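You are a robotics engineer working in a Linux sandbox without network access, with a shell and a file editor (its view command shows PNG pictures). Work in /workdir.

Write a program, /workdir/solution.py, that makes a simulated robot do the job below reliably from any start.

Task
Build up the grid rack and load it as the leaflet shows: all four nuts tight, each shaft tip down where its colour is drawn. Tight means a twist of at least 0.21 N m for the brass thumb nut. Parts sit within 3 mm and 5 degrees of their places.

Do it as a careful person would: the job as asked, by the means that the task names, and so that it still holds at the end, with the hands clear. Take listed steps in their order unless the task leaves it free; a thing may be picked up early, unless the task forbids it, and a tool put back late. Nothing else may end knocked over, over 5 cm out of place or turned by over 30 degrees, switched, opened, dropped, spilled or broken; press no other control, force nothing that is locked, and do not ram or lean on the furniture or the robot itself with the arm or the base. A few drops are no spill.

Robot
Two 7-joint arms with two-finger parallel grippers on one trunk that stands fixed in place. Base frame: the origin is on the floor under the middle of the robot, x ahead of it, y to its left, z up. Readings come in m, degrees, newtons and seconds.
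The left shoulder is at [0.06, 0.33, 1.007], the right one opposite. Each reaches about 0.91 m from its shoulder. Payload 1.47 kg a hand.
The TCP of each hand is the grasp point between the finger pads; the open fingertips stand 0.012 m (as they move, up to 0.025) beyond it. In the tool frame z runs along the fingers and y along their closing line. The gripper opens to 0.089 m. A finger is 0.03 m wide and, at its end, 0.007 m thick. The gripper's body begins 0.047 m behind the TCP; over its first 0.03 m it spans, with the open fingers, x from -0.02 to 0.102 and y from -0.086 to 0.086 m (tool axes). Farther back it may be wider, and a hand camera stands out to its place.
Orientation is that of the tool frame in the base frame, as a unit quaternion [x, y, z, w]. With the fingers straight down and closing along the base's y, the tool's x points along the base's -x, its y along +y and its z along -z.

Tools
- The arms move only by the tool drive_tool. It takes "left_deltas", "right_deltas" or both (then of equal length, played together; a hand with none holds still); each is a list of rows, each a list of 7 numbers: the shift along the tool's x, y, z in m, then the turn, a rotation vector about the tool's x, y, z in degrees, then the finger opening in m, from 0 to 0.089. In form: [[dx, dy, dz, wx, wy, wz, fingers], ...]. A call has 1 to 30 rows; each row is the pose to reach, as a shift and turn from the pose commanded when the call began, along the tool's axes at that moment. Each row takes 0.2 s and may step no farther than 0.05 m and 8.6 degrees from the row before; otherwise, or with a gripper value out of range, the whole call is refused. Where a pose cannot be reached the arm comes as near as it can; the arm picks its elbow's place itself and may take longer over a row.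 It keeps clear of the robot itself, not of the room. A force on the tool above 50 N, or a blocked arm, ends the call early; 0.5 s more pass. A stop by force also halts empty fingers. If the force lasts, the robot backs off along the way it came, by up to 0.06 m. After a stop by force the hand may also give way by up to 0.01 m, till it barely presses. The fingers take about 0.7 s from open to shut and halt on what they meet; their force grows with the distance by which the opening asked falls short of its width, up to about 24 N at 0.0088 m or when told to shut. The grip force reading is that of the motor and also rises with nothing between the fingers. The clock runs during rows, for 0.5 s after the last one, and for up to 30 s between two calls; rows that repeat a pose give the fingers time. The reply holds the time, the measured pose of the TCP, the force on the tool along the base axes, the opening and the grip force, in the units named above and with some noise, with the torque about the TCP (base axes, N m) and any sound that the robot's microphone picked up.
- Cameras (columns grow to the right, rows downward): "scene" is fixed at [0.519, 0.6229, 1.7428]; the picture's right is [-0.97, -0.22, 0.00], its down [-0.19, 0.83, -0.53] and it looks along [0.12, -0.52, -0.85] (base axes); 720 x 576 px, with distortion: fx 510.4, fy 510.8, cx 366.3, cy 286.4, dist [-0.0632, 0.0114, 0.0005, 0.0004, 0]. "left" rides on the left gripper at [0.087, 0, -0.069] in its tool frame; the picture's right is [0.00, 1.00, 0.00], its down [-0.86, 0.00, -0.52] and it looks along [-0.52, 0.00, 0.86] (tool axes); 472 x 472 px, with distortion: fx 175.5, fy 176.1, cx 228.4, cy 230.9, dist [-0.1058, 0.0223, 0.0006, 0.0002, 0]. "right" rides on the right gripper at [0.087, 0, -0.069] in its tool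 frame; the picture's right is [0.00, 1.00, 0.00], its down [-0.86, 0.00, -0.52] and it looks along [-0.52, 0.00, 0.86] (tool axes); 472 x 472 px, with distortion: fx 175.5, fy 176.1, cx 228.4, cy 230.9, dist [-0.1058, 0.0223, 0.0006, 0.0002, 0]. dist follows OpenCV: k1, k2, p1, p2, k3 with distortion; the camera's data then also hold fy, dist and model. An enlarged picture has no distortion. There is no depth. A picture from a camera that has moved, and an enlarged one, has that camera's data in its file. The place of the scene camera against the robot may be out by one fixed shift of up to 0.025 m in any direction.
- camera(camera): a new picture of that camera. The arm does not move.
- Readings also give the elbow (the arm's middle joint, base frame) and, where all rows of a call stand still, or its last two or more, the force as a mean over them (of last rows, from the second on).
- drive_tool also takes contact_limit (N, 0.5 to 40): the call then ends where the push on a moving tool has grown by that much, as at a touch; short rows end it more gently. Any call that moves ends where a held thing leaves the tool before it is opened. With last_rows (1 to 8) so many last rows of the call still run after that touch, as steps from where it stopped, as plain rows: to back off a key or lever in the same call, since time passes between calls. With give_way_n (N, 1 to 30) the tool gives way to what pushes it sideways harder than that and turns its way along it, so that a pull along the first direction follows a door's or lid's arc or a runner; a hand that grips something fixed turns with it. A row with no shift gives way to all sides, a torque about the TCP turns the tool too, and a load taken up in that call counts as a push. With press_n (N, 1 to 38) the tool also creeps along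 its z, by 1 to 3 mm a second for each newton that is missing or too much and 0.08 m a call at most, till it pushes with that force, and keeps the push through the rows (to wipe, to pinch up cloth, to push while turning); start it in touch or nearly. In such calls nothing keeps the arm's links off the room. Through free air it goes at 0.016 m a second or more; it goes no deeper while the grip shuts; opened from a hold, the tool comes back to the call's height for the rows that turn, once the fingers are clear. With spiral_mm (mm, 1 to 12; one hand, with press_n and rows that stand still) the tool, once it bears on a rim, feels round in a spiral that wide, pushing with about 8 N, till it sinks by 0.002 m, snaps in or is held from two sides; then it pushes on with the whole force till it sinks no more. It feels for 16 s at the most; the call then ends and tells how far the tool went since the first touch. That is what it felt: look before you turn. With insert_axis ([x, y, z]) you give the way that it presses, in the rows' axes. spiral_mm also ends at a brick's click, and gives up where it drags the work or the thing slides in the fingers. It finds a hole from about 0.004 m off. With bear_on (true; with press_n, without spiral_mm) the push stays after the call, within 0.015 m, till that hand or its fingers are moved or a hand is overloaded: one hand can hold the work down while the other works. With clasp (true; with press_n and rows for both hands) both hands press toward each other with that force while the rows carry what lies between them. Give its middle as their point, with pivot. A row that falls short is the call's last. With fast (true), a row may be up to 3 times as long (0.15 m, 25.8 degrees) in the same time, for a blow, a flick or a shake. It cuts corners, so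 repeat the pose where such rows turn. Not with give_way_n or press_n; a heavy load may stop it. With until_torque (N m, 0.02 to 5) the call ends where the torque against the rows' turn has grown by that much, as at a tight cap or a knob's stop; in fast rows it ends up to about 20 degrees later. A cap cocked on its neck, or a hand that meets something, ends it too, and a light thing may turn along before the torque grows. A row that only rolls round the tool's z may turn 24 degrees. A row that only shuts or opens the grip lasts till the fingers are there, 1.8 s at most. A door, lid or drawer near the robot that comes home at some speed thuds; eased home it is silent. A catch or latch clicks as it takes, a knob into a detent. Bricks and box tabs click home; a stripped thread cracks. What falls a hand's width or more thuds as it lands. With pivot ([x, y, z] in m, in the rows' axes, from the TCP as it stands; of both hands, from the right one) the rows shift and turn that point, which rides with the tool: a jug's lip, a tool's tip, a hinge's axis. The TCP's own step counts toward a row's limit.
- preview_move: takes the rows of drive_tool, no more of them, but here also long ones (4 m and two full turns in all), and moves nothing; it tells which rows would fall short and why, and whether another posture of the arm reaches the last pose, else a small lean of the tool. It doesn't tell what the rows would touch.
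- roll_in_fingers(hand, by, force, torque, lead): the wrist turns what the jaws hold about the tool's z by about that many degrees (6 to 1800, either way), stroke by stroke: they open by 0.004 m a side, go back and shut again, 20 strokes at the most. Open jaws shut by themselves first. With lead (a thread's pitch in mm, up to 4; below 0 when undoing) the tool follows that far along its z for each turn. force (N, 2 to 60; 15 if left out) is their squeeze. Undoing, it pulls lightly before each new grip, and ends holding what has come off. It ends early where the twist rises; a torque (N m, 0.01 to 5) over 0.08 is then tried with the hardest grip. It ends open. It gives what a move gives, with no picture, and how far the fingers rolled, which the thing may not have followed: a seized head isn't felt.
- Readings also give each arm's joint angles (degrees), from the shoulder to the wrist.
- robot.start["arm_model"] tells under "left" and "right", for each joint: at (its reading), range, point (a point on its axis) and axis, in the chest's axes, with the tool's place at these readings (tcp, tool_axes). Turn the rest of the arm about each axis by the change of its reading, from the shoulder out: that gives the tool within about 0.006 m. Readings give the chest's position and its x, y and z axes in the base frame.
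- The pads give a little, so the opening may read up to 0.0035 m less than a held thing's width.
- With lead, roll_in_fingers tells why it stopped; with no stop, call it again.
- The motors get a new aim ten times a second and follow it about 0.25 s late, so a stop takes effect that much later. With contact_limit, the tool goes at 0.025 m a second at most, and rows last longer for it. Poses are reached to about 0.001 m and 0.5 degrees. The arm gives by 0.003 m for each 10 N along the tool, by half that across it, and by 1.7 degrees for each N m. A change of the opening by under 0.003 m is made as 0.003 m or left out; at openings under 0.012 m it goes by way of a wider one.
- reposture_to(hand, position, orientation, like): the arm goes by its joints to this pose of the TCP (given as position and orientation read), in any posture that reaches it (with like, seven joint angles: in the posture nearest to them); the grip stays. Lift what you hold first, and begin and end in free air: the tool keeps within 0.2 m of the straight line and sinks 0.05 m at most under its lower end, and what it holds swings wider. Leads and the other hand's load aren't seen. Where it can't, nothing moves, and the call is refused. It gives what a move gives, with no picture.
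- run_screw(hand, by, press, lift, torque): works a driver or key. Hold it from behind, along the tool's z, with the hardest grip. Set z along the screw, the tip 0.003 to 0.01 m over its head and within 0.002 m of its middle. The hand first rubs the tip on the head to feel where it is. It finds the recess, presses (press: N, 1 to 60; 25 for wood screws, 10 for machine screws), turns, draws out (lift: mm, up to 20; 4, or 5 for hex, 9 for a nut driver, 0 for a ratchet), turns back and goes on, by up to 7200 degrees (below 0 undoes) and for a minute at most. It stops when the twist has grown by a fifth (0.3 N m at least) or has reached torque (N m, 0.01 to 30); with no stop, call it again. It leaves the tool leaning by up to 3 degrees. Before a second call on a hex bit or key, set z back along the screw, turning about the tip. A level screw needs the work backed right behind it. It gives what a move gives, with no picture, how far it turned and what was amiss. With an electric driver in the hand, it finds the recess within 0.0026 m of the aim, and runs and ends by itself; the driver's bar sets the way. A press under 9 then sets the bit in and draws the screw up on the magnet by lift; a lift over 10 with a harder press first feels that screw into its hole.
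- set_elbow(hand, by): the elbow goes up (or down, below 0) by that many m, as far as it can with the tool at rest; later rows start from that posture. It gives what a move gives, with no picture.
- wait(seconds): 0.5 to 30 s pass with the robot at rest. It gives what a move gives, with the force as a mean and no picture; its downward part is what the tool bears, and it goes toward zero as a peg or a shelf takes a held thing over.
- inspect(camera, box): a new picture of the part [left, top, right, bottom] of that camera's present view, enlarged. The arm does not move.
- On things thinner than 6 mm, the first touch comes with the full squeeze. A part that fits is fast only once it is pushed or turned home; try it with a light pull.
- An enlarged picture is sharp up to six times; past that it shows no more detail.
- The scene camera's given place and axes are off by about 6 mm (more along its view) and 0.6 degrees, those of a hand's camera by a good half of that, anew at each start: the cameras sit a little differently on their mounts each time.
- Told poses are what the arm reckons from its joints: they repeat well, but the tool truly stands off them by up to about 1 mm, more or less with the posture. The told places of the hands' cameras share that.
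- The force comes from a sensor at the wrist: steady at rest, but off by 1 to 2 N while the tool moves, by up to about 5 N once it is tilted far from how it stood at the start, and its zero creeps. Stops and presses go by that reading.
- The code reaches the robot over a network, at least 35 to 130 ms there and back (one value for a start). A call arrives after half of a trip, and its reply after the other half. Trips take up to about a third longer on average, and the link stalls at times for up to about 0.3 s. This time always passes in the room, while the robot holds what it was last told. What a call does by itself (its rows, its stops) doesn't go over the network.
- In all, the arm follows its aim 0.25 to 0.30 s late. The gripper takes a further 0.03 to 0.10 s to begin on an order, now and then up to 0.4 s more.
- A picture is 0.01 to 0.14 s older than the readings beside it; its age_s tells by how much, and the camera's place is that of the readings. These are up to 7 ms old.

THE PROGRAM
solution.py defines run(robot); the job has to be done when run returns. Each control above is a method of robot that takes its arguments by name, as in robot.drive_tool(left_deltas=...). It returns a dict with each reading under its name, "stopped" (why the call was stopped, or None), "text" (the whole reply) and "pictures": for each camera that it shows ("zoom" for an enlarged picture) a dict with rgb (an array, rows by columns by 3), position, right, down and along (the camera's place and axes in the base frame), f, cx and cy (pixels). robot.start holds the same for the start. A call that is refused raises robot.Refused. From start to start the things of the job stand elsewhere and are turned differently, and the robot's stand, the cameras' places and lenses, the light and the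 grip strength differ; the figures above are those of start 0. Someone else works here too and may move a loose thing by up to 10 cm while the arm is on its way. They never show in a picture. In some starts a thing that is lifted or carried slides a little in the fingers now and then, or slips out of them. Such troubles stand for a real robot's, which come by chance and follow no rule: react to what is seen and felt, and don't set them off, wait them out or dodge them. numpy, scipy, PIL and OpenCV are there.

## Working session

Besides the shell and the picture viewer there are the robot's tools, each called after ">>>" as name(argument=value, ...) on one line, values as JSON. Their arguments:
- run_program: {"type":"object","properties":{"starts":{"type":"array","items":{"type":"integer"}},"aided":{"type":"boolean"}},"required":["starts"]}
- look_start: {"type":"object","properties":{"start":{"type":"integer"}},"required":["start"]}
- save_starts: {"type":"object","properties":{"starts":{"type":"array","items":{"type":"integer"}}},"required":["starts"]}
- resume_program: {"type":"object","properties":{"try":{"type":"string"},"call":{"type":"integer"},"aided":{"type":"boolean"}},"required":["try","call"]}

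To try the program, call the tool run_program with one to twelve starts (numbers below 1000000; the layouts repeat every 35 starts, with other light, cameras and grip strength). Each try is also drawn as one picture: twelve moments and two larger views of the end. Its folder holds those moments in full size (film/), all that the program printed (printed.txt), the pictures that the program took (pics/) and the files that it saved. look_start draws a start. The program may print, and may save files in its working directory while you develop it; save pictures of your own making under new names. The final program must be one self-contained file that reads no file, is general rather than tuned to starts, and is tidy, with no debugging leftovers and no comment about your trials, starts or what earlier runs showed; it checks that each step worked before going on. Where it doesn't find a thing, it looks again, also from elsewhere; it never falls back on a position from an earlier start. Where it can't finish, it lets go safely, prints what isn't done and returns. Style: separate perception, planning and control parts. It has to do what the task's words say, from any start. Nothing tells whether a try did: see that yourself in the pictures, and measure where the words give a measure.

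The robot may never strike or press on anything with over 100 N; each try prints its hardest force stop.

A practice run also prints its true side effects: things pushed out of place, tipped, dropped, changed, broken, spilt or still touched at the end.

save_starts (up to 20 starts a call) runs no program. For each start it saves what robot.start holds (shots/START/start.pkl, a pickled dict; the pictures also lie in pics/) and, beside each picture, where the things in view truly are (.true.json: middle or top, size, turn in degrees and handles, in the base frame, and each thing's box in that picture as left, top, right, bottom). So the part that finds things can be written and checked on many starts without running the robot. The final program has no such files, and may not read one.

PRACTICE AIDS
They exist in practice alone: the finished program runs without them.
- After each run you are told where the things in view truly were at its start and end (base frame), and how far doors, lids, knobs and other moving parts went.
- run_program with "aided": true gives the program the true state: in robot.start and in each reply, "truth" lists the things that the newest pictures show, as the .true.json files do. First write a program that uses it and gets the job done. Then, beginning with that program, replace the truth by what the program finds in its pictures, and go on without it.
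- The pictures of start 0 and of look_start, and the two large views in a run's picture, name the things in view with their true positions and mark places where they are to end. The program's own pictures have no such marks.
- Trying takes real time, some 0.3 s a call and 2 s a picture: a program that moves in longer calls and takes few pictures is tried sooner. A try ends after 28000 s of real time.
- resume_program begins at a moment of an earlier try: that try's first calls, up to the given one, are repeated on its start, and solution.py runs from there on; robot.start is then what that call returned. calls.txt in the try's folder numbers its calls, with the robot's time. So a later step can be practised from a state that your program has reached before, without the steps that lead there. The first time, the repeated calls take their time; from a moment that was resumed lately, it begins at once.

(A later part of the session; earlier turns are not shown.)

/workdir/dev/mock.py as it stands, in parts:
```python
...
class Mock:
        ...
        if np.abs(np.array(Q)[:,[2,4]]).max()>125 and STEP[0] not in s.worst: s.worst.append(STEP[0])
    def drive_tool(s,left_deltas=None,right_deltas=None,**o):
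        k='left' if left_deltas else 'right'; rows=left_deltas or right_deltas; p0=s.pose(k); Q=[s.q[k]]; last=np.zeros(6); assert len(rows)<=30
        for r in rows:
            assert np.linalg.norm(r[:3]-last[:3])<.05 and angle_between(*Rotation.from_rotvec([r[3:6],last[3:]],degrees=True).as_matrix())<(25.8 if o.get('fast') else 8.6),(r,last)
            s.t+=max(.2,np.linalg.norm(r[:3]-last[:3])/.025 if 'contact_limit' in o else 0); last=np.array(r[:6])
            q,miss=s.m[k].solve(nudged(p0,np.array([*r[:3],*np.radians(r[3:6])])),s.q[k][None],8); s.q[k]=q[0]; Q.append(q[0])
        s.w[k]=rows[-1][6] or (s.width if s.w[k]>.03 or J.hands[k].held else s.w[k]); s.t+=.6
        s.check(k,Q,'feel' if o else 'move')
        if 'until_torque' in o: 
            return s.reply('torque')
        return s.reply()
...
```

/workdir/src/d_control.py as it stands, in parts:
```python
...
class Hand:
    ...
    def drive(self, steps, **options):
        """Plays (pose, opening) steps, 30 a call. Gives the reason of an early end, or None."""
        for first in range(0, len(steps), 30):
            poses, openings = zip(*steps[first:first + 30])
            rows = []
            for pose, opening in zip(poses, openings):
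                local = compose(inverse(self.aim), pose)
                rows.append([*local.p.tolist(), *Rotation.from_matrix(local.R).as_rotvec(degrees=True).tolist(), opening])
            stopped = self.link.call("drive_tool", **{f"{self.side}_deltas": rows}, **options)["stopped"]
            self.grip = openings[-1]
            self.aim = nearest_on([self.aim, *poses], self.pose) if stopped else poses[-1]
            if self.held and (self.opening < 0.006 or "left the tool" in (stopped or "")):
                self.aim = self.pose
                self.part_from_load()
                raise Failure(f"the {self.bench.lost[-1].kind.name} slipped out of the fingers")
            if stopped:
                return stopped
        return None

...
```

View /workdir/runs/043_start704/film.png

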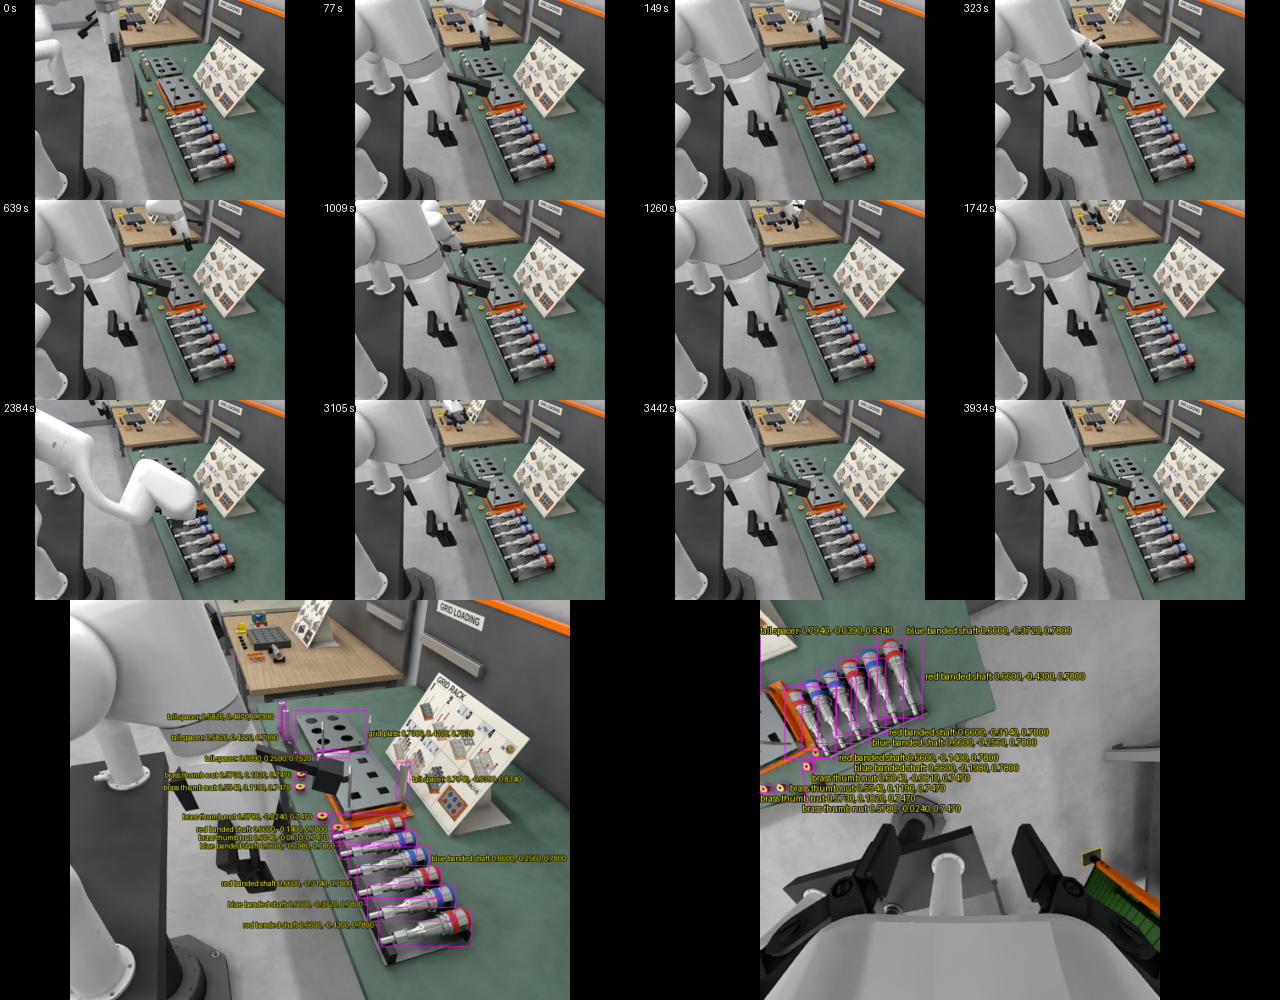

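```bash
cd /workdir; sed -n 1404,1530p runs/043_start727/log.txt | grep -vE "inspect|find_axis|find_top" | sed -E 's/ q\[[^]]*\]//; s/drive_tool//; s/left_deltas/L/; s/ T\[[^]]*\]//' | cut -c1-150 | head -105
```

```text
#1076 t2462  {'L': 4, 'contact_limit': 4.0} p[0.7665, 0.1557, 1.0178] F[-0.7, 1.1, -10.8] w0.0432 g26.8 
#1077 t2463  {'L': 4} p[0.7665, 0.1557, 1.0182] F[-0.8, 1.2, -10.8] w0.0432 g26.7 
#1078 t2466  {'L': 10, 'contact_limit': 5.0} p[0.7658, 0.1557, 0.9693] F[-0.8, 1.2, -11.1] w0.0432 g26.8 
#1079 t2468  {'L': 8, 'contact_limit': 5.0} p[0.7662, 0.1562, 0.9547] F[-0.7, 1.3, -10.8] w0.0432 g27.1 
#1080 t2469  {'L': 4} p[0.7662, 0.1562, 0.9549] F[-0.6, 1.2, -10.8] w0.0432 g27.4 
#1081 t2470  {'L': 4} p[0.7661, 0.1557, 0.9529] F[-0.5, 1.1, -11.1] w0.0432 g27.3 
#1082 t2472  {'L': 4} p[0.766, 0.1561, 0.9543] F[-0.6, 1.3, -11.0] w0.0432 g26.7 
#1083 t2474  {'L': 8, 'contact_limit': 5.0} p[0.7663, 0.1553, 0.9388] F[-0.7, 1.2, -10.8] w0.0432 g27.5 
#1084 t2476  {'L': 1} p[0.7663, 0.1558, 0.9375] F[-0.5, 1.2, -1.8] w0.0556 g0.0 
#1085 t2478  {'L': 6} p[0.7664, 0.1559, 0.9817] F[-0.6, 1.2, -2.0] w0.0556 g0.1 
== centre_shaft [blue shaft [760.8, 160.3, 940.9] P([766.3, 155.3, 938.8] z[0.653, -0.16, -0.74])]
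#1086 t2480  {'right_deltas': 9} p[0.6489, -0.2191, 1.1175] F[-0.3, 1.1, 1.0] w0.0604 g0.1 
#1087 t2483 reposture_to {'hand': 'right'} p[0.379, -0.4701, 1.1171] F[-0.4, -1.7, -0.1] w0.0604 g0.1 
#1088 t2484  {'right_deltas': 4} p[0.3805, -0.4698, 1.1171] F[-0.5, -1.3, -0.3] w0.0604 g0.1 
#1089 t2487  {'L': 7} p[0.6536, 0.1865, 0.9886] F[-0.6, 1.4, -2.2] w0.0556 g0.1 
#1091 t2489  {'L': 7} p[0.7614, 0.1598, 0.9721] F[-0.6, 1.4, -2.0] w0.0556 g0.0 
>> shaft_offsets  -> [[0.7,1.9,-0.0],[0.6,1.6,-0.0],[0.6,1.3,-0.0]] 0.6s
#1093 t2491  {'L': 5} p[0.7665, 0.1561, 0.9744] F[-0.5, 1.4, -2.0] w0.0556 g0.1 
#1094 t2493  {'L': 8, 'contact_limit': 5.0} p[0.7659, 0.1552, 0.9378] F[-0.9, 1.2, -2.2] w0.0556 g0.1 
#1095 t2495  {'L': 1} p[0.766, 0.1557, 0.9382] F[-0.6, 1.6, -1.9] w0.0432 g27.8 
#1096 t2496  {'L': 4} p[0.766, 0.1557, 0.9382] F[-0.9, 1.6, -6.4] w0.0432 g28.2 
#1097 t2498  {'L': 4} p[0.7655, 0.1549, 0.9393] F[-1.3, 3.7, -11.8] w0.0432 g28.1 
#1098 t2499  {'L': 4} p[0.7656, 0.1546, 0.9415] F[-1.3, 4.4, -12.1] w0.0432 g28.3 
#1099 t2500  {'L': 4} p[0.7655, 0.1549, 0.9416] F[-1.2, 5.5, -11.1] w0.0432 g27.6 
#1100 t2502  {'L': 2} p[0.7657, 0.1546, 0.9408] F[-0.9, 5.9, -9.4] w0.0432 g27.7 
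#1101 t2504  {'L': 1} p[0.7654, 0.1539, 0.9401] F[-0.5, 1.2, -1.9] w0.0556 g0.0 
#1102 t2506  {'L': 7} p[0.7643, 0.1519, 0.9859] F[-0.7, 1.0, -2.2] w0.0556 g0.0 
#1103 t2508  {'L': 7} p[0.6548, 0.1863, 0.9889] F[-0.5, 1.6, -2.2] w0.0556 g0.2 
#1105 t2511  {'L': 7} p[0.7602, 0.1602, 0.9722] F[-0.9, 1.6, -1.9] w0.0556 g0.0 
>> shaft_offsets  -> [[-0.9,3.0,-0.0],[-0.9,2.7,-0.0],[-0.9,2.5,-0.0]] 0.4s
#1107 t2512  {'L': 5} p[0.7657, 0.1555, 0.9737] F[-0.7, 1.2, -1.9] w0.0556 g0.2 
#1108 t2514  {'L': 7, 'contact_limit': 5.0} p[0.7659, 0.154, 0.9386] F[-0.4, 1.1, -2.0] w0.0556 g0.0 
#1109 t2516  {'L': 1} p[0.7656, 0.1542, 0.9391] F[-0.5, 1.2, -1.9] w0.0432 g28.0 
#1110 t2517  {'L': 4} p[0.7661, 0.1541, 0.9391] F[-1.3, 2.1, -8.6] w0.0432 g27.8 
#1111 t2519  {'L': 4} p[0.7668, 0.154, 0.9392] F[-1.7, 4.3, -10.9] w0.0432 g28.0 
#1112 t2520  {'L': 4} p[0.7667, 0.1543, 0.9391] F[-0.6, 5.6, -12.2] w0.0432 g27.9 
#1113 t2521  {'L': 4} p[0.7666, 0.1533, 0.9405] F[-0.7, 7.5, -12.4] w0.0432 g28.1 
#1114 t2522  {'L': 2} p[0.7673, 0.153, 0.9411] F[-1.0, 8.3, -10.7] w0.0432 g27.4 
#1115 t2524  {'L': 1} p[0.7683, 0.1531, 0.9403] F[-0.6, 0.9, -1.8] w0.0556 g0.2 
#1116 t2526  {'L': 7} p[0.7663, 0.1473, 0.9902] F[-1.0, 1.0, -1.9] w0.0556 g0.1 
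#1117 t2528  {'L': 7} p[0.6537, 0.1859, 0.9888] F[-0.7, 1.3, -2.1] w0.0556 g0.0 
#1119 t2530  {'L': 7} p[0.7606, 0.1601, 0.9713] F[-0.9, 1.3, -2.2] w0.0556 g0.0 
>> shaft_offsets  -> [[-0.6,1.6,-0.0],[-0.3,2.6,-0.0],[-0.1,3.3,-0.0]] 0.3s
#1121 t2532  {'L': 5} p[0.7678, 0.1524, 0.9743] F[-0.8, 1.2, -1.9] w0.0556 g0.1 
#1122 t2534  {'L': 8, 'contact_limit': 5.0} p[0.7674, 0.1528, 0.9388] F[-0.4, 1.2, -0.9] w0.0556 g0.1 
#1123 t2536  {'L': 1} p[0.7675, 0.154, 0.9392] F[-0.2, 2.0, 0.5] w0.0432 g27.6 
#1124 t2538  {'L': 4} p[0.7673, 0.1544, 0.9394] F[-0.8, 1.2, -7.6] w0.0432 g27.3 
#1125 t2539  {'L': 4} p[0.7681, 0.1532, 0.9396] F[-1.9, 4.0, -9.7] w0.0432 g27.4 
#1126 t2540  {'L': 4} p[0.7683, 0.1533, 0.9397] F[-0.2, 5.9, -10.9] w0.0432 g27.9 
#1127 t2542  {'L': 4} p[0.7679, 0.1528, 0.9401] F[0.4, 7.7, -11.4] w0.0432 g27.5 
#1128 t2543  {'L': 2} p[0.7682, 0.1523, 0.9405] F[-0.4, 10.0, -9.8] w0.0432 g28.1 
#1129 t2545  {'L': 1} p[0.7692, 0.153, 0.9407] F[-0.7, 1.2, -2.0] w0.0556 g0.1 
#1130 t2547  {'L': 7} p[0.7673, 0.145, 0.9893] F[-0.7, 1.1, -2.3] w0.0556 g0.2 
#1131 t2549  {'L': 7} p[0.6535, 0.1862, 0.9891] F[-0.7, 1.4, -2.4] w0.0556 g0.1 
#1133 t2551  {'L': 7} p[0.7608, 0.1601, 0.972] F[-0.6, 1.2, -2.4] w0.0556 g0.1 
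>> shaft_offsets  -> [[-1.2,1.9,-0.0],[-0.8,2.8,-0.0],[-0.4,3.7,-0.0]] 0.4s
#1135 t2553  {'L': 5} p[0.7676, 0.1524, 0.9729] F[-1.0, 1.4, -2.2] w0.0556 g0.0 
#1136 t2555  {'L': 7, 'contact_limit': 5.0} p[0.7685, 0.1524, 0.9392] F[-1.0, 1.1, -1.9] w0.0556 g0.1 
#1137 t2556  {'L': 1} p[0.7685, 0.1526, 0.9395] F[-0.2, 2.4, -1.9] w0.0432 g27.5 
#1138 t2558  {'L': 4} p[0.7692, 0.1526, 0.9394] F[-1.1, 2.1, -9.8] w0.0432 g27.8 
#1139 t2559  {'L': 4} p[0.7699, 0.153, 0.9403] F[-1.8, 5.0, -11.7] w0.0428 g27.4 
#1140 t2561  {'L': 4} p[0.7699, 0.1529, 0.9407] F[-1.0, 8.2, -11.5] w0.0432 g27.3 
#1141 t2562  {'L': 4} p[0.7697, 0.1519, 0.9418] F[-0.5, 10.2, -10.4] w0.0432 g27.7 
#1142 t2563  {'L': 2} p[0.7697, 0.1519, 0.9418] F[-1.9, 12.9, -8.2] w0.0432 g27.4 
#1143 t2565  {'L': 1} p[0.7706, 0.1524, 0.9415] F[-0.8, 1.2, -2.2] w0.0556 g0.1 
#1144 t2567  {'L': 7} p[0.7677, 0.1425, 0.9874] F[-0.9, 1.2, -2.0] w0.0556 g0.1 
#1145 t2569  {'L': 7} p[0.654, 0.1871, 0.9886] F[-0.6, 1.3, -2.2] w0.0556 g0.1 
#1147 t2571  {'L': 7} p[0.7611, 0.1599, 0.9716] F[-0.8, 1.4, -2.3] w0.0556 g0.1 
>> shaft_offsets  -> [[-0.9,2.0,-0.0],[-0.2,2.5,-0.0],[0.4,3.0,-0.0]] 0.4s
#1149 t2573  {'L': 5} p[0.7697, 0.1524, 0.9743] F[-0.9, 1.3, -1.9] w0.0556 g0.1 
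#1150 t2575  {'L': 8, 'contact_limit': 5.0} p[0.7695, 0.1517, 0.9387] F[-0.8, 1.2, -2.0] w0.0556 g0.0 
#1151 t2577  {'L': 1} p[0.7693, 0.1526, 0.9389] F[0.0, 3.3, 0.4] w0.0428 g28.1 
#1152 t2578  {'L': 4} p[0.7688, 0.1526, 0.9389] F[-0.9, 1.9, -7.6] w0.0428 g28.4 
#1153 t2580  {'L': 4} p[0.7701, 0.1529, 0.939] F[-2.0, 4.8, -10.6] w0.0428 g27.7 
#1154 t2581  {'L': 4} p[0.7699, 0.1526, 0.9392] F[-0.8, 7.0, -11.2] w0.0428 g27.4 
#1155 t2582  {'L': 4} p[0.7695, 0.1516, 0.9409] F[0.1, 8.7, -11.8] w0.0432 g28.0 
#1156 t2584  {'L': 2} p[0.7703, 0.1517, 0.9409] F[-0.7, 10.9, -9.9] w0.0432 g27.7 
#1157 t2586  {'L': 1} p[0.771, 0.1523, 0.9406] F[-0.9, 1.3, -2.0] w0.0556 g0.1 
#1158 t2588  {'L': 7} p[0.7689, 0.1434, 0.9901] F[-0.8, 1.1, -2.0] w0.0556 g0.1 
#1159 t2590  {'L': 7} p[0.6541, 0.1867, 0.9876] F[-0.7, 1.4, -2.0] w0.0556 g0.1 
#1161 t2592  {'L': 7} p[0.7606, 0.1596, 0.9729] F[-0.8, 1.4, -2.0] w0.0556 g0.1 
>> shaft_offsets  -> [[-0.9,-3.0,-0.0],[-0.4,-0.6,-0.0],[0.0,1.4,-0.0]] 0.4s
#1163 t2594  {'L': 5} p[0.7701, 0.1515, 0.9732] F[-0.8, 1.1, -1.8] w0.0556 g0.1 
#1164 t2596  {'L': 7, 'contact_limit': 5.0} p[0.7704, 0.1523, 0.9391] F[-0.6, 1.2, -2.3] w0.0556 g0.1 
#1165 t2597  {'L': 1} p[0.7705, 0.1523, 0.9391] F[-0.8, 1.3, -1.9] w0.0432 g27.5 
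#1166 t2598  {'L': 4} p[0.7706, 0.1524, 0.9391] F[-1.1, 1.5, -8.7] w0.0432 g28.3 
#1167 t2600  {'L': 4} p[0.7709, 0.1536, 0.9406] F[-1.3, 3.5, -11.7] w0.0428 g27.8 
#1168 t2601  {'L': 4} p[0.7717, 0.1532, 0.9413] F[-1.7, 4.3, -11.0] w0.0428 g26.9 
#1169 t2603  {'L': 4} p[0.7709, 0.1531, 0.9411] F[-0.8, 5.0, -10.2] w0.0428 g27.6 
#1170 t2604  {'L': 2} p[0.7709, 0.1533, 0.9408] F[-0.6, 5.4, -9.2] w0.0428 g27.4 
#1171 t2605  {'L': 1} p[0.7711, 0.1525, 0.9414] F[-0.4, 1.0, -2.1] w0.0556 g0.1 
#1172 t2607  {'L': 7} p[0.7698, 0.1504, 0.9864] F[-0.8, 1.4, -2.2] w0.0556 g0.1 
#1173 t2609  {'L': 7} p[0.6537, 0.1867, 0.9889] F[-0.8, 1.3, -2.2] w0.0556 g0.2 
#1175 t2612  {'L': 7} p[0.761, 0.1609, 0.9713] F[-1.0, 1.3, -2.1] w0.0556 g0.0 
>> shaft_offsets  -> [[-1.6,2.9,-0.0],[-1.8,2.8,-0.0],[-2.0,2.8,-0.0]] 0.4s
#1177 t2613  {'L': 5} p[0.7712, 0.1529, 0.9745] F[-0.6, 1.0, -2.0] w0.0556 g0.1 
#1178 t2616  {'L': 8, 'contact_limit': 5.0} p[0.7709, 0.1534, 0.938] F[-1.0, 1.2, -1.9] w0.0556 g0.0 
#1179 t2617  {'L': 1} p[0.7707, 0.1534, 0.9393] F[-0.7, 1.4, 0.3] w0.0428 g27.4 
#1180 t2618  {'L': 4} p[0.7705, 0.1536, 0.9392] F[-1.2, 1.3, -7.8] w0.0428 g27.0 
```

```bash
cd /workdir; grep -n -A150 "^class Job" src/e_job.py | head -190; grep -n -A45 "^def drag\|^def shov\|^def nudge_plan\|^def pushes" src/c_plan.py | head -90
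```

```text
434:class Job(Handler):
435-    """The leaflet's steps. A place is the middle of a built-in part's top face, in the rack's frame."""
436-
437-    def install(self, kind, place, fit):
438-        """Fits a part of a kind, unless one has got to the place by itself, and checks that it sits there."""
439-        if not self.holder():
440-            if self.arrived(kind, place):
441-                return
442-            self.seek_lost()
443-            if self.arrived(kind, place):
444-                return
445-        fit(kind, place)
446-        if not self.arrived(kind, place):
447-            raise Failure(f"the {kind.name} does not sit in its place")
448-
449-    def arrived(self, kind, place):
450-        """Whether a part that was let go or lost near a place sits there; it then counts as built in."""
451-        bench, goal = self.bench, self.bench.at(*place)
452-        for parts in (bench.lost, bench.loose):
453-            for part in parts:
454-                if part.kind == kind and np.linalg.norm((part.pose.p - goal)[:2]) < 0.04 and part.pose.p[2] > goal[2] - 0.02:
455-                    pose = self.deck_pose(goal) if kind == PLATE else self.seated_pose(kind, place)
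456-                    if pose is not None:
457-                        parts.remove(part)
458-                        bench.built.append(Part(kind, pose))
459-                        return True
460-        return False
461-
462-    def seated_pose(self, kind, place):
463-        """The frame of the round part at a place, or None; a nut may still stand high on its thread."""
464-        side = min(SIDES, key=lambda side: np.linalg.norm(self.hands[side].pose.p - self.bench.at(*place)))
465-        hand, goal = self.use(side), self.bench.at(*place)
466-        if np.linalg.norm((hand.pose.p - goal)[:2]) > 0.03 or not 0.01 < hand.pose.p[2] - goal[2] < 0.07:
467-            hand.travel([tool_at(goal + UP * 0.05, hand.model.bearing(goal), 50)], HEAD_OPENING)
468-        play = 0.006 if kind == NUT else 0.0
469-        top = self.top_near(side, kind, goal + UP * play, 0.006, 0.012, plugged=True)
470-        if top is None or np.linalg.norm((top - goal)[:2]) > 0.005 or abs(top[2] - goal[2] - play) > 0.007 + play:
471-            return None
472-        return upright(top, 0.0)
473-
474-    def deck_pose(self, goal):
475-        """The frame of the grid plate if it lies on the spacers, else None."""
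476-        hand, deck = self.use("left"), Pose(goal, self.bench.rack.R)
477-        hand.travel([tool_at(goal + UP * (HEAD_LENGTH + 0.03), hand.model.bearing(goal), 50)], HEAD_OPENING)
478-        found = fit_plate(self.eyes["left"].zoom(goal, 0.17), [deck])
479-        if found is None or np.linalg.norm(found.p - goal) > 0.007 or angle_between(found.R, deck.R) > 2.5:
480-            return None
481-        return upright(np.append(found.p[:2], goal[2]), heading(found.R[:, 0]))
482-
483-    def free_nuts(self):
484-        """Moves the nuts that the finished rack would shut in."""
485-        for _ in range(2 * TRIES):
486-            self.seek_lost()
487-            finished = self.bench.finished()
488-            shut_in = [nut for nut in self.bench.loose if nut.kind == NUT and nut.pose.p[0] > finished.rack.p[0]
489-                       and grip_space(self.models, nut, finished) < 0.004]
490-            if not shut_in:
491-                return
492-            self.rearrange(shut_in[0])
493-
494-    def slip_on(self, hand, place, step, depth, limit):
495-        """Feels the held part's bore onto the stud at a place; gives the tool's pose right over the stud."""
496-        yaw = facing(hand.pose)
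497-        over = standing(hand.held.pose, self.stud_top(hand.side, place[:2]) + UP * (hand.held.kind.length + 0.005), yaw)
498-        hand.glide(shifted(over, UP * 0.008), step=0.012)
499-        return hand.feel_in(over, search_pattern(yaw, step, 2)[:13], depth, 0.004, limit)
500-
501-    def fit_spacer(self, kind, place):
502-        def stations(model, held):
503-            return stud_stations(model, held, self.bench.at(*place[:2], STUD_HEIGHT), SPACER_LENGTH, STUD_HEIGHT + 0.004)
504-
505-        hand = self.holder()
506-        if hand is None:
507-            spacer = min(self.stock(SPACER), key=lambda part: (self.on_peg(part), part.pose.p[1]))
508-            hand = self.fetch(spacer, SPACER_HOLDS, lambda grip: stations(self.hands[grip.side].model, grip.held))
509-        self.present(hand, functools.partial(stations, hand.model))
510-        over = self.slip_on(hand, place, 0.002, 0.017, 4.0)
511-        seat = shifted(over, -UP * (STUD_HEIGHT + 0.005))
512-        if not any(hand.feel_to(seat, limit, 0.005) < 0.01 for limit in (7.0, 12.0)):
513-            hand.float_to(over, shifted(over, UP * 0.012), step=0.01)
514-            raise Failure("the spacer did not slide down the stud")
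515-        hand.let_go(SPACER_OPENING, UP * 0.06)
516-
517-    def on_peg(self, spacer):
518-        return spacer.lean < 1 and abs(spacer.pose.p[2] - self.bench.table - SPACER_STAND_HEIGHT - SPACER_LENGTH) < 0.002
519-
520-    def fit_plate(self, kind, place):
521-        bench = self.bench
522-        hand = self.use("left")
523-
524-        def stations(held):
525-            over = plate_over_studs(bench.rack, plate_pitch(hand.model, held, bench.rack))
526-            return [compose(plate, inverse(held)) for plate in (shifted(over, bench.rack.R @ (-0.02, 0.05, 0.022)), over)]
527-
528-        if hand.held is None:
529-            plate = self.stock(PLATE)[0]
530-            grip = fitting_grip(hand.model, plate, bench)
531-            if grip is None:
532-                self.restore_plate(plate)
533-                raise Failure("the grid plate had to be moved first")
534-            self.pick(plate, grip, [grip.approach, grip.pose, shifted(grip.pose, UP * 0.17), *stations(grip.held)])
535-        self.measure_held_plate(hand)
536-        hand.carry(*stations(hand.held.pose))
537-        self.measure_held_plate(hand)
538-        hand.glide(shifted(stations(hand.held.pose)[1], UP * 0.004), step=0.012)
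539-        self.measure_held_plate(hand)
540-        if not any(self.thread_plate(hand, shifted(stations(hand.held.pose)[1], shift))
541-                   for shift in search_pattern(0.0, 0.0015, 2)):
542-            raise Failure("the grid plate did not go onto the studs")
543-        seat = Pose(np.append(compose(hand.aim, hand.held.pose).p[:2], bench.at(*place)[2] - 0.002), bench.rack.R)
544-        hand.move(compose(seat, inverse(hand.held.pose)), step=0.002, angle=1.0, contact_limit=8.0)
545-        hand.let_go(PLATE_OPENING, -hand.pose.R[:, 2] * 0.05)
546-
547-    def thread_plate(self, hand, over):
548-        """Lowers the grid plate from a tool pose; whether all four studs came through. If not, it is lifted off."""
549-        def heights():
550-            """Of the plate's corner holes over the studs' tops."""
551-            with contextlib.suppress(Failure):
552-                self.measure_held_plate(hand)
553-            return np.array([at(hand.load.pose, *corner)[2] for corner in CORNERS]) - self.bench.at(0, 0, STUD_HEIGHT)[2]
554-
555-        hand.settle(shifted(over, UP * 0.002))
556-        free = hand.reading("ft_force")
557-        hand.ease_by(-0.009 - heights().max(), free, 1.4)
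558-        lowered = heights()
559-        if lowered.max() < -0.0045:
560-            return True
561-        hand.ease_by(0.007 - lowered.min(), free, 6.0)
562-        hand.ease_by(max(0.0, 0.005 - heights().min()), free, 6.0)
563-        return False
564-
565-    def measure_held_plate(self, hand):
566-        """Finds the grid plate in a hand, where it may have swung about the closing line."""
567-        load, tool = hand.load.pose, hand.pose
568-        swings = sorted(range(-42, 43, 7), key=abs)
569-        plate = fit_plate(self.eyes[hand.side].view(), [turned(load, load.p, tool.R[:, 1], swing) for swing in swings])
570-        if plate is None:
571-            raise Failure("the grid plate is not seen in the hand")
572-        hand.hold(PLATE, plate)
573-
574-    def start_nut(self, kind, place):
575-        def stations(model, held):
576-            return stud_stations(model, held, self.bench.at(*place[:2], STUD_HEIGHT), NUT_HEIGHT, 0.015)
577-
578-        hand = self.holder()
579-        if hand is None:
580-            nut = min(self.stock(NUT), key=lambda nut: (nut.lean < 15 and grip_space(self.models, nut, self.bench) < 0.004,
581-                                                        -nut.pose.p[1] * np.sign(place[1])))
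582-            hand = self.fetch(nut, NUT_HOLDS if nut.lean < 15 else None, lambda grip: stations(self.hands[grip.side].model, grip.held))
583-        self.present(hand, functools.partial(stations, hand.model))
584-        self.slip_on(hand, place, 0.0012, 0.016, 3.0)
763:def drag_gains(models, part, bench):
764-    """For each level way, what is gained by shifting a part no, one, two and more steps along it; the best way first."""
765-    goals, points = roomy_places(models, part, bench), skin(part)
766-    ways = []
767-    for way in map(level, range(0, 360, 15)) if len(goals) else []:
768-        shifts = np.outer(np.arange(0, 0.12, DRAG_STEP), way)
769-        space = clearance(points + shifts[:, None], 0.0, bench.obstacles())
770-        free = (space > min(0.002, space[0] - 0.001)) & (bench.inward(part.middle + shifts) > min(0.04, bench.inward(part.middle) - 0.001))
771-        worth = 0.5 * np.minimum(space, 0.03) - np.linalg.norm(goals - shifts[:, None], axis=2).min(1)
772-        gains = (worth - worth[0])[np.logical_and.accumulate(free)]
773-        if len(gains) > LEAST_DRAG_STEPS:
774-            ways.append((way, gains))
775-    return sorted(ways, key=lambda entry: -entry[1][LEAST_DRAG_STEPS:].max())
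776-
777-
778-def touches(model, part, bench):
779-    """Triples of a manner of dragging a part, an opening, and the tool poses that come into question for them."""
780-    for opening in (0.012, 0.045, 0.085):
781-        poses = tip_poses(model, part.middle + UP * 0.005, opening, bench)
782-        yield "push", opening, poses
783-        if part.kind == NUT and abs(part.lean - 90) > 75:
784-            yield "hook", opening, poses
785-    for choice in TOWING_HOLDS if part.kind.colour in SHAFTS else []:
786-        poses = [grip.pose for grip in grips(model, part, choice, bench) if grip.space > -0.003][:150]
787-        if poses:
788-            yield "tow", choice.opening, among(stacked(poses), model.able(stacked(poses), bench.solids()))
789-
790-
791:def drags(models, part, bench, least):
792-    """Ways to shift a part toward more room that leave the hand at least this much, best first.
793-
794-    A shift that leads away from the goal counts only along with those that brush past things."""
795-    bench = bench.without(part)
796-    studs = [slab(upright(bench.at(*corner, 0), 0), [STUD_RADIUS + STUD_BERTH], 0, STUD_HEIGHT + STUD_BERTH) for corner in CORNERS]
797-    bench.fixtures = {**bench.fixtures, "berth": studs}
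798-    options = [(model, *touch) for model in models for touch in touches(model, part, bench)]
799-    found = []
800-    for way, gains in drag_gains(models, part, bench):
801-        if sum(drag.merit > gains[LEAST_DRAG_STEPS:].max() + 0.02 for drag in found) > 30:
802-            break
803-        for model, manner, opening, starts in options:
804-            length = (len(gains) - 1) * DRAG_STEP
805-            if manner == "push":
806-                starts, length = behind(starts, opening, part, way), min(length, 0.04)
807-            elif manner == "hook":
808-                starts = shifted(among(starts, bite(starts, way) > 0.5), way * 0.002)
809-            for far, able, space in sweeps(model, starts, opening, way, length, bench, least) if len(starts.p) else []:
810-                steps = round(far / DRAG_STEP)
811-                gain = gains[max(0, steps - (manner == "push"))]
812-                merits = np.minimum(space, 0.006) * 3 + gain
813-                merits += np.minimum(bite(able, way), 1.0) * 0.02 if manner == "hook" else 0.02 * (manner == "tow") + 0.01
814-                found += [Drag(model.side, among(able, k), opening, way * far, manner, merits[k])
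815-                          for k in np.argsort(-merits)[:6:3] if steps >= LEAST_DRAG_STEPS and (gain > 0 or least < 0)]
816-    return sorted(found, key=lambda drag: -drag.merit)
817-
818-
819-HOVER = 0.035
820-
821-
822-class Stroke(namedtuple("Stroke", "foot yaw tilt half")):
823-    """How the tool swings, by up to half either way, about the upright line through the foot of a nut."""
824-
825-    def pose(self, swing, rise=0.0):
826-        return tool_at(self.foot + UP * rise, self.yaw + swing, self.tilt, nut_pads(self.tilt))
827-
828-    def swing(self, pose):
829-        return wrapped(heading(pose.R[:, 0]) - self.yaw)
830-
831-    def way(self):
832-        return [self.pose(0, HOVER), *(self.pose(swing) for swing in np.linspace(-self.half, self.half, 7))]
833-
834-
835-def turning_stroke(model, foot, bench):
836-    """The longest stroke with which an arm can turn a nut with its pads at this point."""
```

```bash
cd /workdir; grep -E "^#(1066|1070|1072|1073|1074|1075|1076|1083|1084|1095|1100|1101|1102|1137|1142|1143|1144) " runs/043_start727/log.txt | sed -E 's/drive_tool//; s/left_deltas/L/' | cut -c1-190; sed -n 1375,1404p runs/043_start727/log.txt | grep -E "^(>>|==|!!)" | cut -c1-200; sed -n '/^class Hand/,/^class Spanner\|^class Eye/p' src/d_control.py | sed -n 1,150p
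```

```text
#1066 t2447  {'L': 7} p[0.7651, 0.1562, 1.0727] q[18, 22, -5, 90, 4, 27, -2] F[-0.7, 1.2, -10.8] T[-0.16, -0.36, -0.1] w0.0432 g27.4 
#1070 inspect {'camera': 'right', 'box': [164, 67, 269, 172]}
#1072 t2451  {'L': 4} p[0.7664, 0.156, 1.0836] q[18, 22, -5, 88, 4, 28, -2] F[-0.5, 1.1, -10.8] T[-0.15, -0.34, -0.09] w0.0432 g26.7 
#1073 t2452  {'L': 4} p[0.7657, 0.1557, 1.0851] q[19, 22, -6, 88, 3, 28, -2] F[-0.6, 1.0, -11.1] T[-0.14, -0.39, -0.09] w0.0432 g27.9 
#1074 t2454  {'L': 4} p[0.7665, 0.1563, 1.0847] q[18, 22, -5, 88, 3, 29, -2] F[-0.5, 1.1, -10.8] T[-0.15, -0.35, -0.09] w0.0432 g27.0 
#1075 t2460  {'L': 30, 'contact_limit': 4.0} p[0.766, 0.1559, 1.026] q[18, 24, -4, 94, 4, 20, -3] F[-0.6, 1.2, -10.8] T[-0.15, -0.35, -0.09] w0.0432 g27.5 
#1076 t2462  {'L': 4, 'contact_limit': 4.0} p[0.7665, 0.1557, 1.0178] q[18, 25, -4, 95, 4, 19, -3] F[-0.7, 1.1, -10.8] T[-0.15, -0.37, -0.09] w0.0432 g26.8 
#1083 t2474  {'L': 8, 'contact_limit': 5.0} p[0.7663, 0.1553, 0.9388] q[17, 30, -3, 100, 5, 8, -4] F[-0.7, 1.2, -10.8] T[-0.16, -0.35, -0.09] w0.0432 g27.5 
#1084 t2476  {'L': 1} p[0.7663, 0.1558, 0.9375] q[17, 31, -3, 100, 5, 7, -4] F[-0.5, 1.2, -1.8] T[-0.14, -0.29, -0.09] w0.0556 g0.0 
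#1095 t2495  {'L': 1} p[0.766, 0.1557, 0.9382] q[18, 31, -4, 100, 8, 8, -6] F[-0.6, 1.6, -1.9] T[-0.16, -0.31, -0.1] w0.0432 g27.8 
#1100 t2502  {'L': 2} p[0.7657, 0.1546, 0.9408] q[19, 30, -5, 100, 8, 7, -6] F[-0.9, 5.9, -9.4] T[0.04, -0.37, -0.12] w0.0432 g27.7 
#1101 t2504  {'L': 1} p[0.7654, 0.1539, 0.9401] q[18, 30, -4, 100, 8, 7, -6] F[-0.5, 1.2, -1.9] T[-0.14, -0.29, -0.09] w0.0556 g0.0 
#1102 t2506  {'L': 7} p[0.7643, 0.1519, 0.9859] q[20, 27, -6, 98, 7, 13, -5] F[-0.7, 1.0, -2.2] T[-0.13, -0.35, -0.06] w0.0556 g0.0 
#1137 t2556  {'L': 1} p[0.7685, 0.1526, 0.9395] q[18, 31, -4, 99, 6, 8, -4] F[-0.2, 2.4, -1.9] T[0.07, -0.44, -0.09] w0.0432 g27.5 
#1142 t2563  {'L': 2} p[0.7697, 0.1519, 0.9418] q[18, 31, -4, 99, 6, 8, -3] F[-1.9, 12.9, -8.2] T[0.2, -0.37, -0.2] w0.0432 g27.4 
#1143 t2565  {'L': 1} p[0.7706, 0.1524, 0.9415] q[18, 31, -4, 98, 6, 8, -3] F[-0.8, 1.2, -2.2] T[-0.15, -0.36, -0.08] w0.0556 g0.1 
#1144 t2567  {'L': 7} p[0.7677, 0.1425, 0.9874] q[18, 27, -4, 96, 5, 14, -3] F[-0.9, 1.2, -2.0] T[-0.15, -0.34, -0.08] w0.0556 g0.1 
== present [Hand function]
>> find_swung  -> blue [766.6,158.9,994.2] ax[-0.143,0.032,0.989] 0.1s
>> find_end_on  -> blue [768.9,160.9,990.7] ax[-0.143,0.032,0.989] 0.1s
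>> find_swung  -> blue [759.8,160.8,993.9] ax[0.006,-0.002,1.0] 0.1s
>> find_end_on  -> blue [759.3,160.7,983.8] ax[0.006,-0.002,1.0] 0.1s
>> find_swung  -> blue [761.1,159.9,994.9] ax[0.0,0.003,1.0] 0.2s
>> find_end_on  -> blue [761.1,160.0,993.0] ax[0.0,0.003,1.0] 0.1s
== insert_shaft [P([766.1, 156.0, 1084.5] z[0.652, -0.158, -0.742]) P([766.1, 156.0, 941.5] z[0.652, -0.158, -0.742])]
class Hand:
    """One arm with its gripper. held is the part in its fingers, in the tool frame."""

    def __init__(self, link, side, bench):
        self.link, self.side, self.bench = link, side, bench
        self.model = ArmModel(link.robot.start, side)
        self.aim, self.grip = self.pose, FULL_OPENING
        self.held = None

    def reading(self, name):
        return np.array(self.link.readings[f"{self.side}_{name}"], float)

    @property
    def pose(self):
        return Pose(self.reading("position"), Rotation.from_quat(self.reading("orientation")).as_matrix())

    @property
    def joints(self):
        return self.reading("joint angles")

    @property
    def opening(self):
        return float(self.reading("opening"))

    @property
    def load(self):
        """The held part in the base frame."""
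        return Part(self.held.kind, compose(self.pose, self.held.pose))

    def spheres(self):
        spheres = [finger_spheres(self.opening), hand_spheres(self.opening)]
        return np.vstack(spheres + [part_spheres(self.held)] if self.held else spheres)

    def hold(self, kind, pose):
        """Notes where the part in the fingers is now."""
        self.held = Part(kind, compose(inverse(self.pose), pose))

    def part_from_load(self):
        """From now on the load has to be seen again before it counts as anywhere."""
        self.bench.lost.append(self.load)
        self.held = None

    def drive(self, steps, **options):
        """Plays (pose, opening) steps, 30 a call. Gives the reason of an early end, or None."""
        for first in range(0, len(steps), 30):
            poses, openings = zip(*steps[first:first + 30])
            rows = []
            for pose, opening in zip(poses, openings):
                local = compose(inverse(self.aim), pose)
                rows.append([*local.p.tolist(), *Rotation.from_matrix(local.R).as_rotvec(degrees=True).tolist(), opening])
            stopped = self.link.call("drive_tool", **{f"{self.side}_deltas": rows}, **options)["stopped"]
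            self.grip = openings[-1]
            self.aim = nearest_on([self.aim, *poses], self.pose) if stopped else poses[-1]
            if self.held and (self.opening < 0.006 or "left the tool" in (stopped or "")):
                self.aim = self.pose
                self.part_from_load()
                raise Failure(f"the {self.bench.lost[-1].kind.name} slipped out of the fingers")
            if stopped:
                return stopped
        return None

    def move(self, *poses, step=0.035, angle=7.0, rest=0, **options):
        """Goes through the poses in straight lines, and stays at the last for some rows."""
        way = along([self.aim, *poses], step, angle) + [poses[-1]] * rest
        return self.drive([(pose, self.grip) for pose in way], **options)

    def float_to(self, *poses, **options):
        """A move that ends at rest in free air, where the measured pose is the one to count on from."""
        stopped = self.move(*poses, rest=3, **options)
        self.aim = self.pose
        return stopped

    def glide(self, *poses, **options):
        """A move through free air, which has to arrive."""
        stopped = self.float_to(*poses, **options)
        for _ in range(2):
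            if not stopped and np.linalg.norm(self.pose.p - poses[-1].p) > 0.003:
                stopped = self.float_to(poses[-1], step=0.012)
        if stopped or np.linalg.norm(self.pose.p - poses[-1].p) > 0.006:
            raise Failure(f"the {self.side} hand did not get where it was sent ({stopped or 'out of reach'})")

    def settle(self, pose, within=0.0006):
        """Goes to a pose nearby and takes out what is left of the miss."""
        for _ in range(3):
            if np.linalg.norm(self.pose.p - pose.p) < within and angle_between(self.pose.R, pose.R) < 0.4:
                break
            self.float_to(pose, step=0.012)

    def fingers(self, opening):
        self.drive([(self.aim, opening)])

    def feel_to(self, goal, limit=5.0, step=0.004):
        """Goes toward a pose till something bears against it, not just jolts it; gives the distance that was left."""
        free = self.reading("ft_force")
        for _ in range(3):
            if not self.move(goal, step=step, contact_limit=limit) or np.linalg.norm(self.reading("ft_force") - free) > 0.35 * limit:
                break
        return np.linalg.norm(self.pose.p - goal.p)

    def feel_in(self, above, shifts, depth, slack, limit):
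        """Lowers the load from a pose, with one shift after another, till it goes in; gives that pose.

        It is always shifted a little above where it has touched."""
        free, rise = self.reading("ft_force"), 0.0
        for shift in shifts:
            start = shifted(above, shift)
            self.settle(shifted(start, UP * rise))
            if np.linalg.norm(self.reading("ft_force") - free) > 7.0:
                break
            left = self.feel_to(shifted(start, -UP * depth), limit, 0.002)
            if left < slack:
                return start
            rise = max(rise, left - depth + 0.003)
            self.float_to(shifted(start, UP * rise), step=0.005)
        raise Failure(f"the {self.held.kind.name} did not go in")

    def ease_by(self, rise, free, limit):
        """Goes up or down in short steps, giving way to what pushes the load aside, till it is held back with limit.

        free is the force as it reads with the load in free air."""
        height = self.aim.p[2] + rise
        for _ in range(10 + int(abs(rise) / EASING_STEP)):
            push, step = self.reading("ft_force") - free, np.clip(height - self.aim.p[2], -EASING_STEP, EASING_STEP)
            aside = np.linalg.norm(push[:2])
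            shift = np.append(push[:2] / aside * min(aside / SIDEWAYS_STIFFNESS, 0.001) if aside > 1.2 else (0.0, 0.0),
                              step if -push[2] * np.sign(step) < limit else 0.0)
            if np.linalg.norm(shift) < 1e-5:
                return
            self.move(shifted(self.aim, shift), rest=2)

    def wipe(self, shift, force):
        """Goes along a level shift while it presses down."""
        down = (-UP @ self.aim.R).tolist()
        self.drive([(self.aim, self.grip)] * 4 + [(pose, self.grip) for pose in between(self.aim, shifted(self.aim, shift), 0.0025, 5.0)],
                   press_n=force, insert_axis=down, contact_limit=2 * force)
        self.aim = self.pose

    def shut_on(self, width):
        """Shuts the fingers; whether they met a part of this width."""
        self.fingers(0.0)
        return width - 0.006 < self.opening < width + 0.003

    def take_at(self, pose, width):
        """Feels its way to a pose and shuts the fingers there; whether they hold a part of this width."""
        return self.feel_to(pose, 4.0, 0.005) < 0.004 and self.shut_on(width)

    def let_go(self, opening, clear):
        """Opens the fingers and moves them away by the shift clear."""
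        self.part_from_load()
        self.fingers(opening)
```

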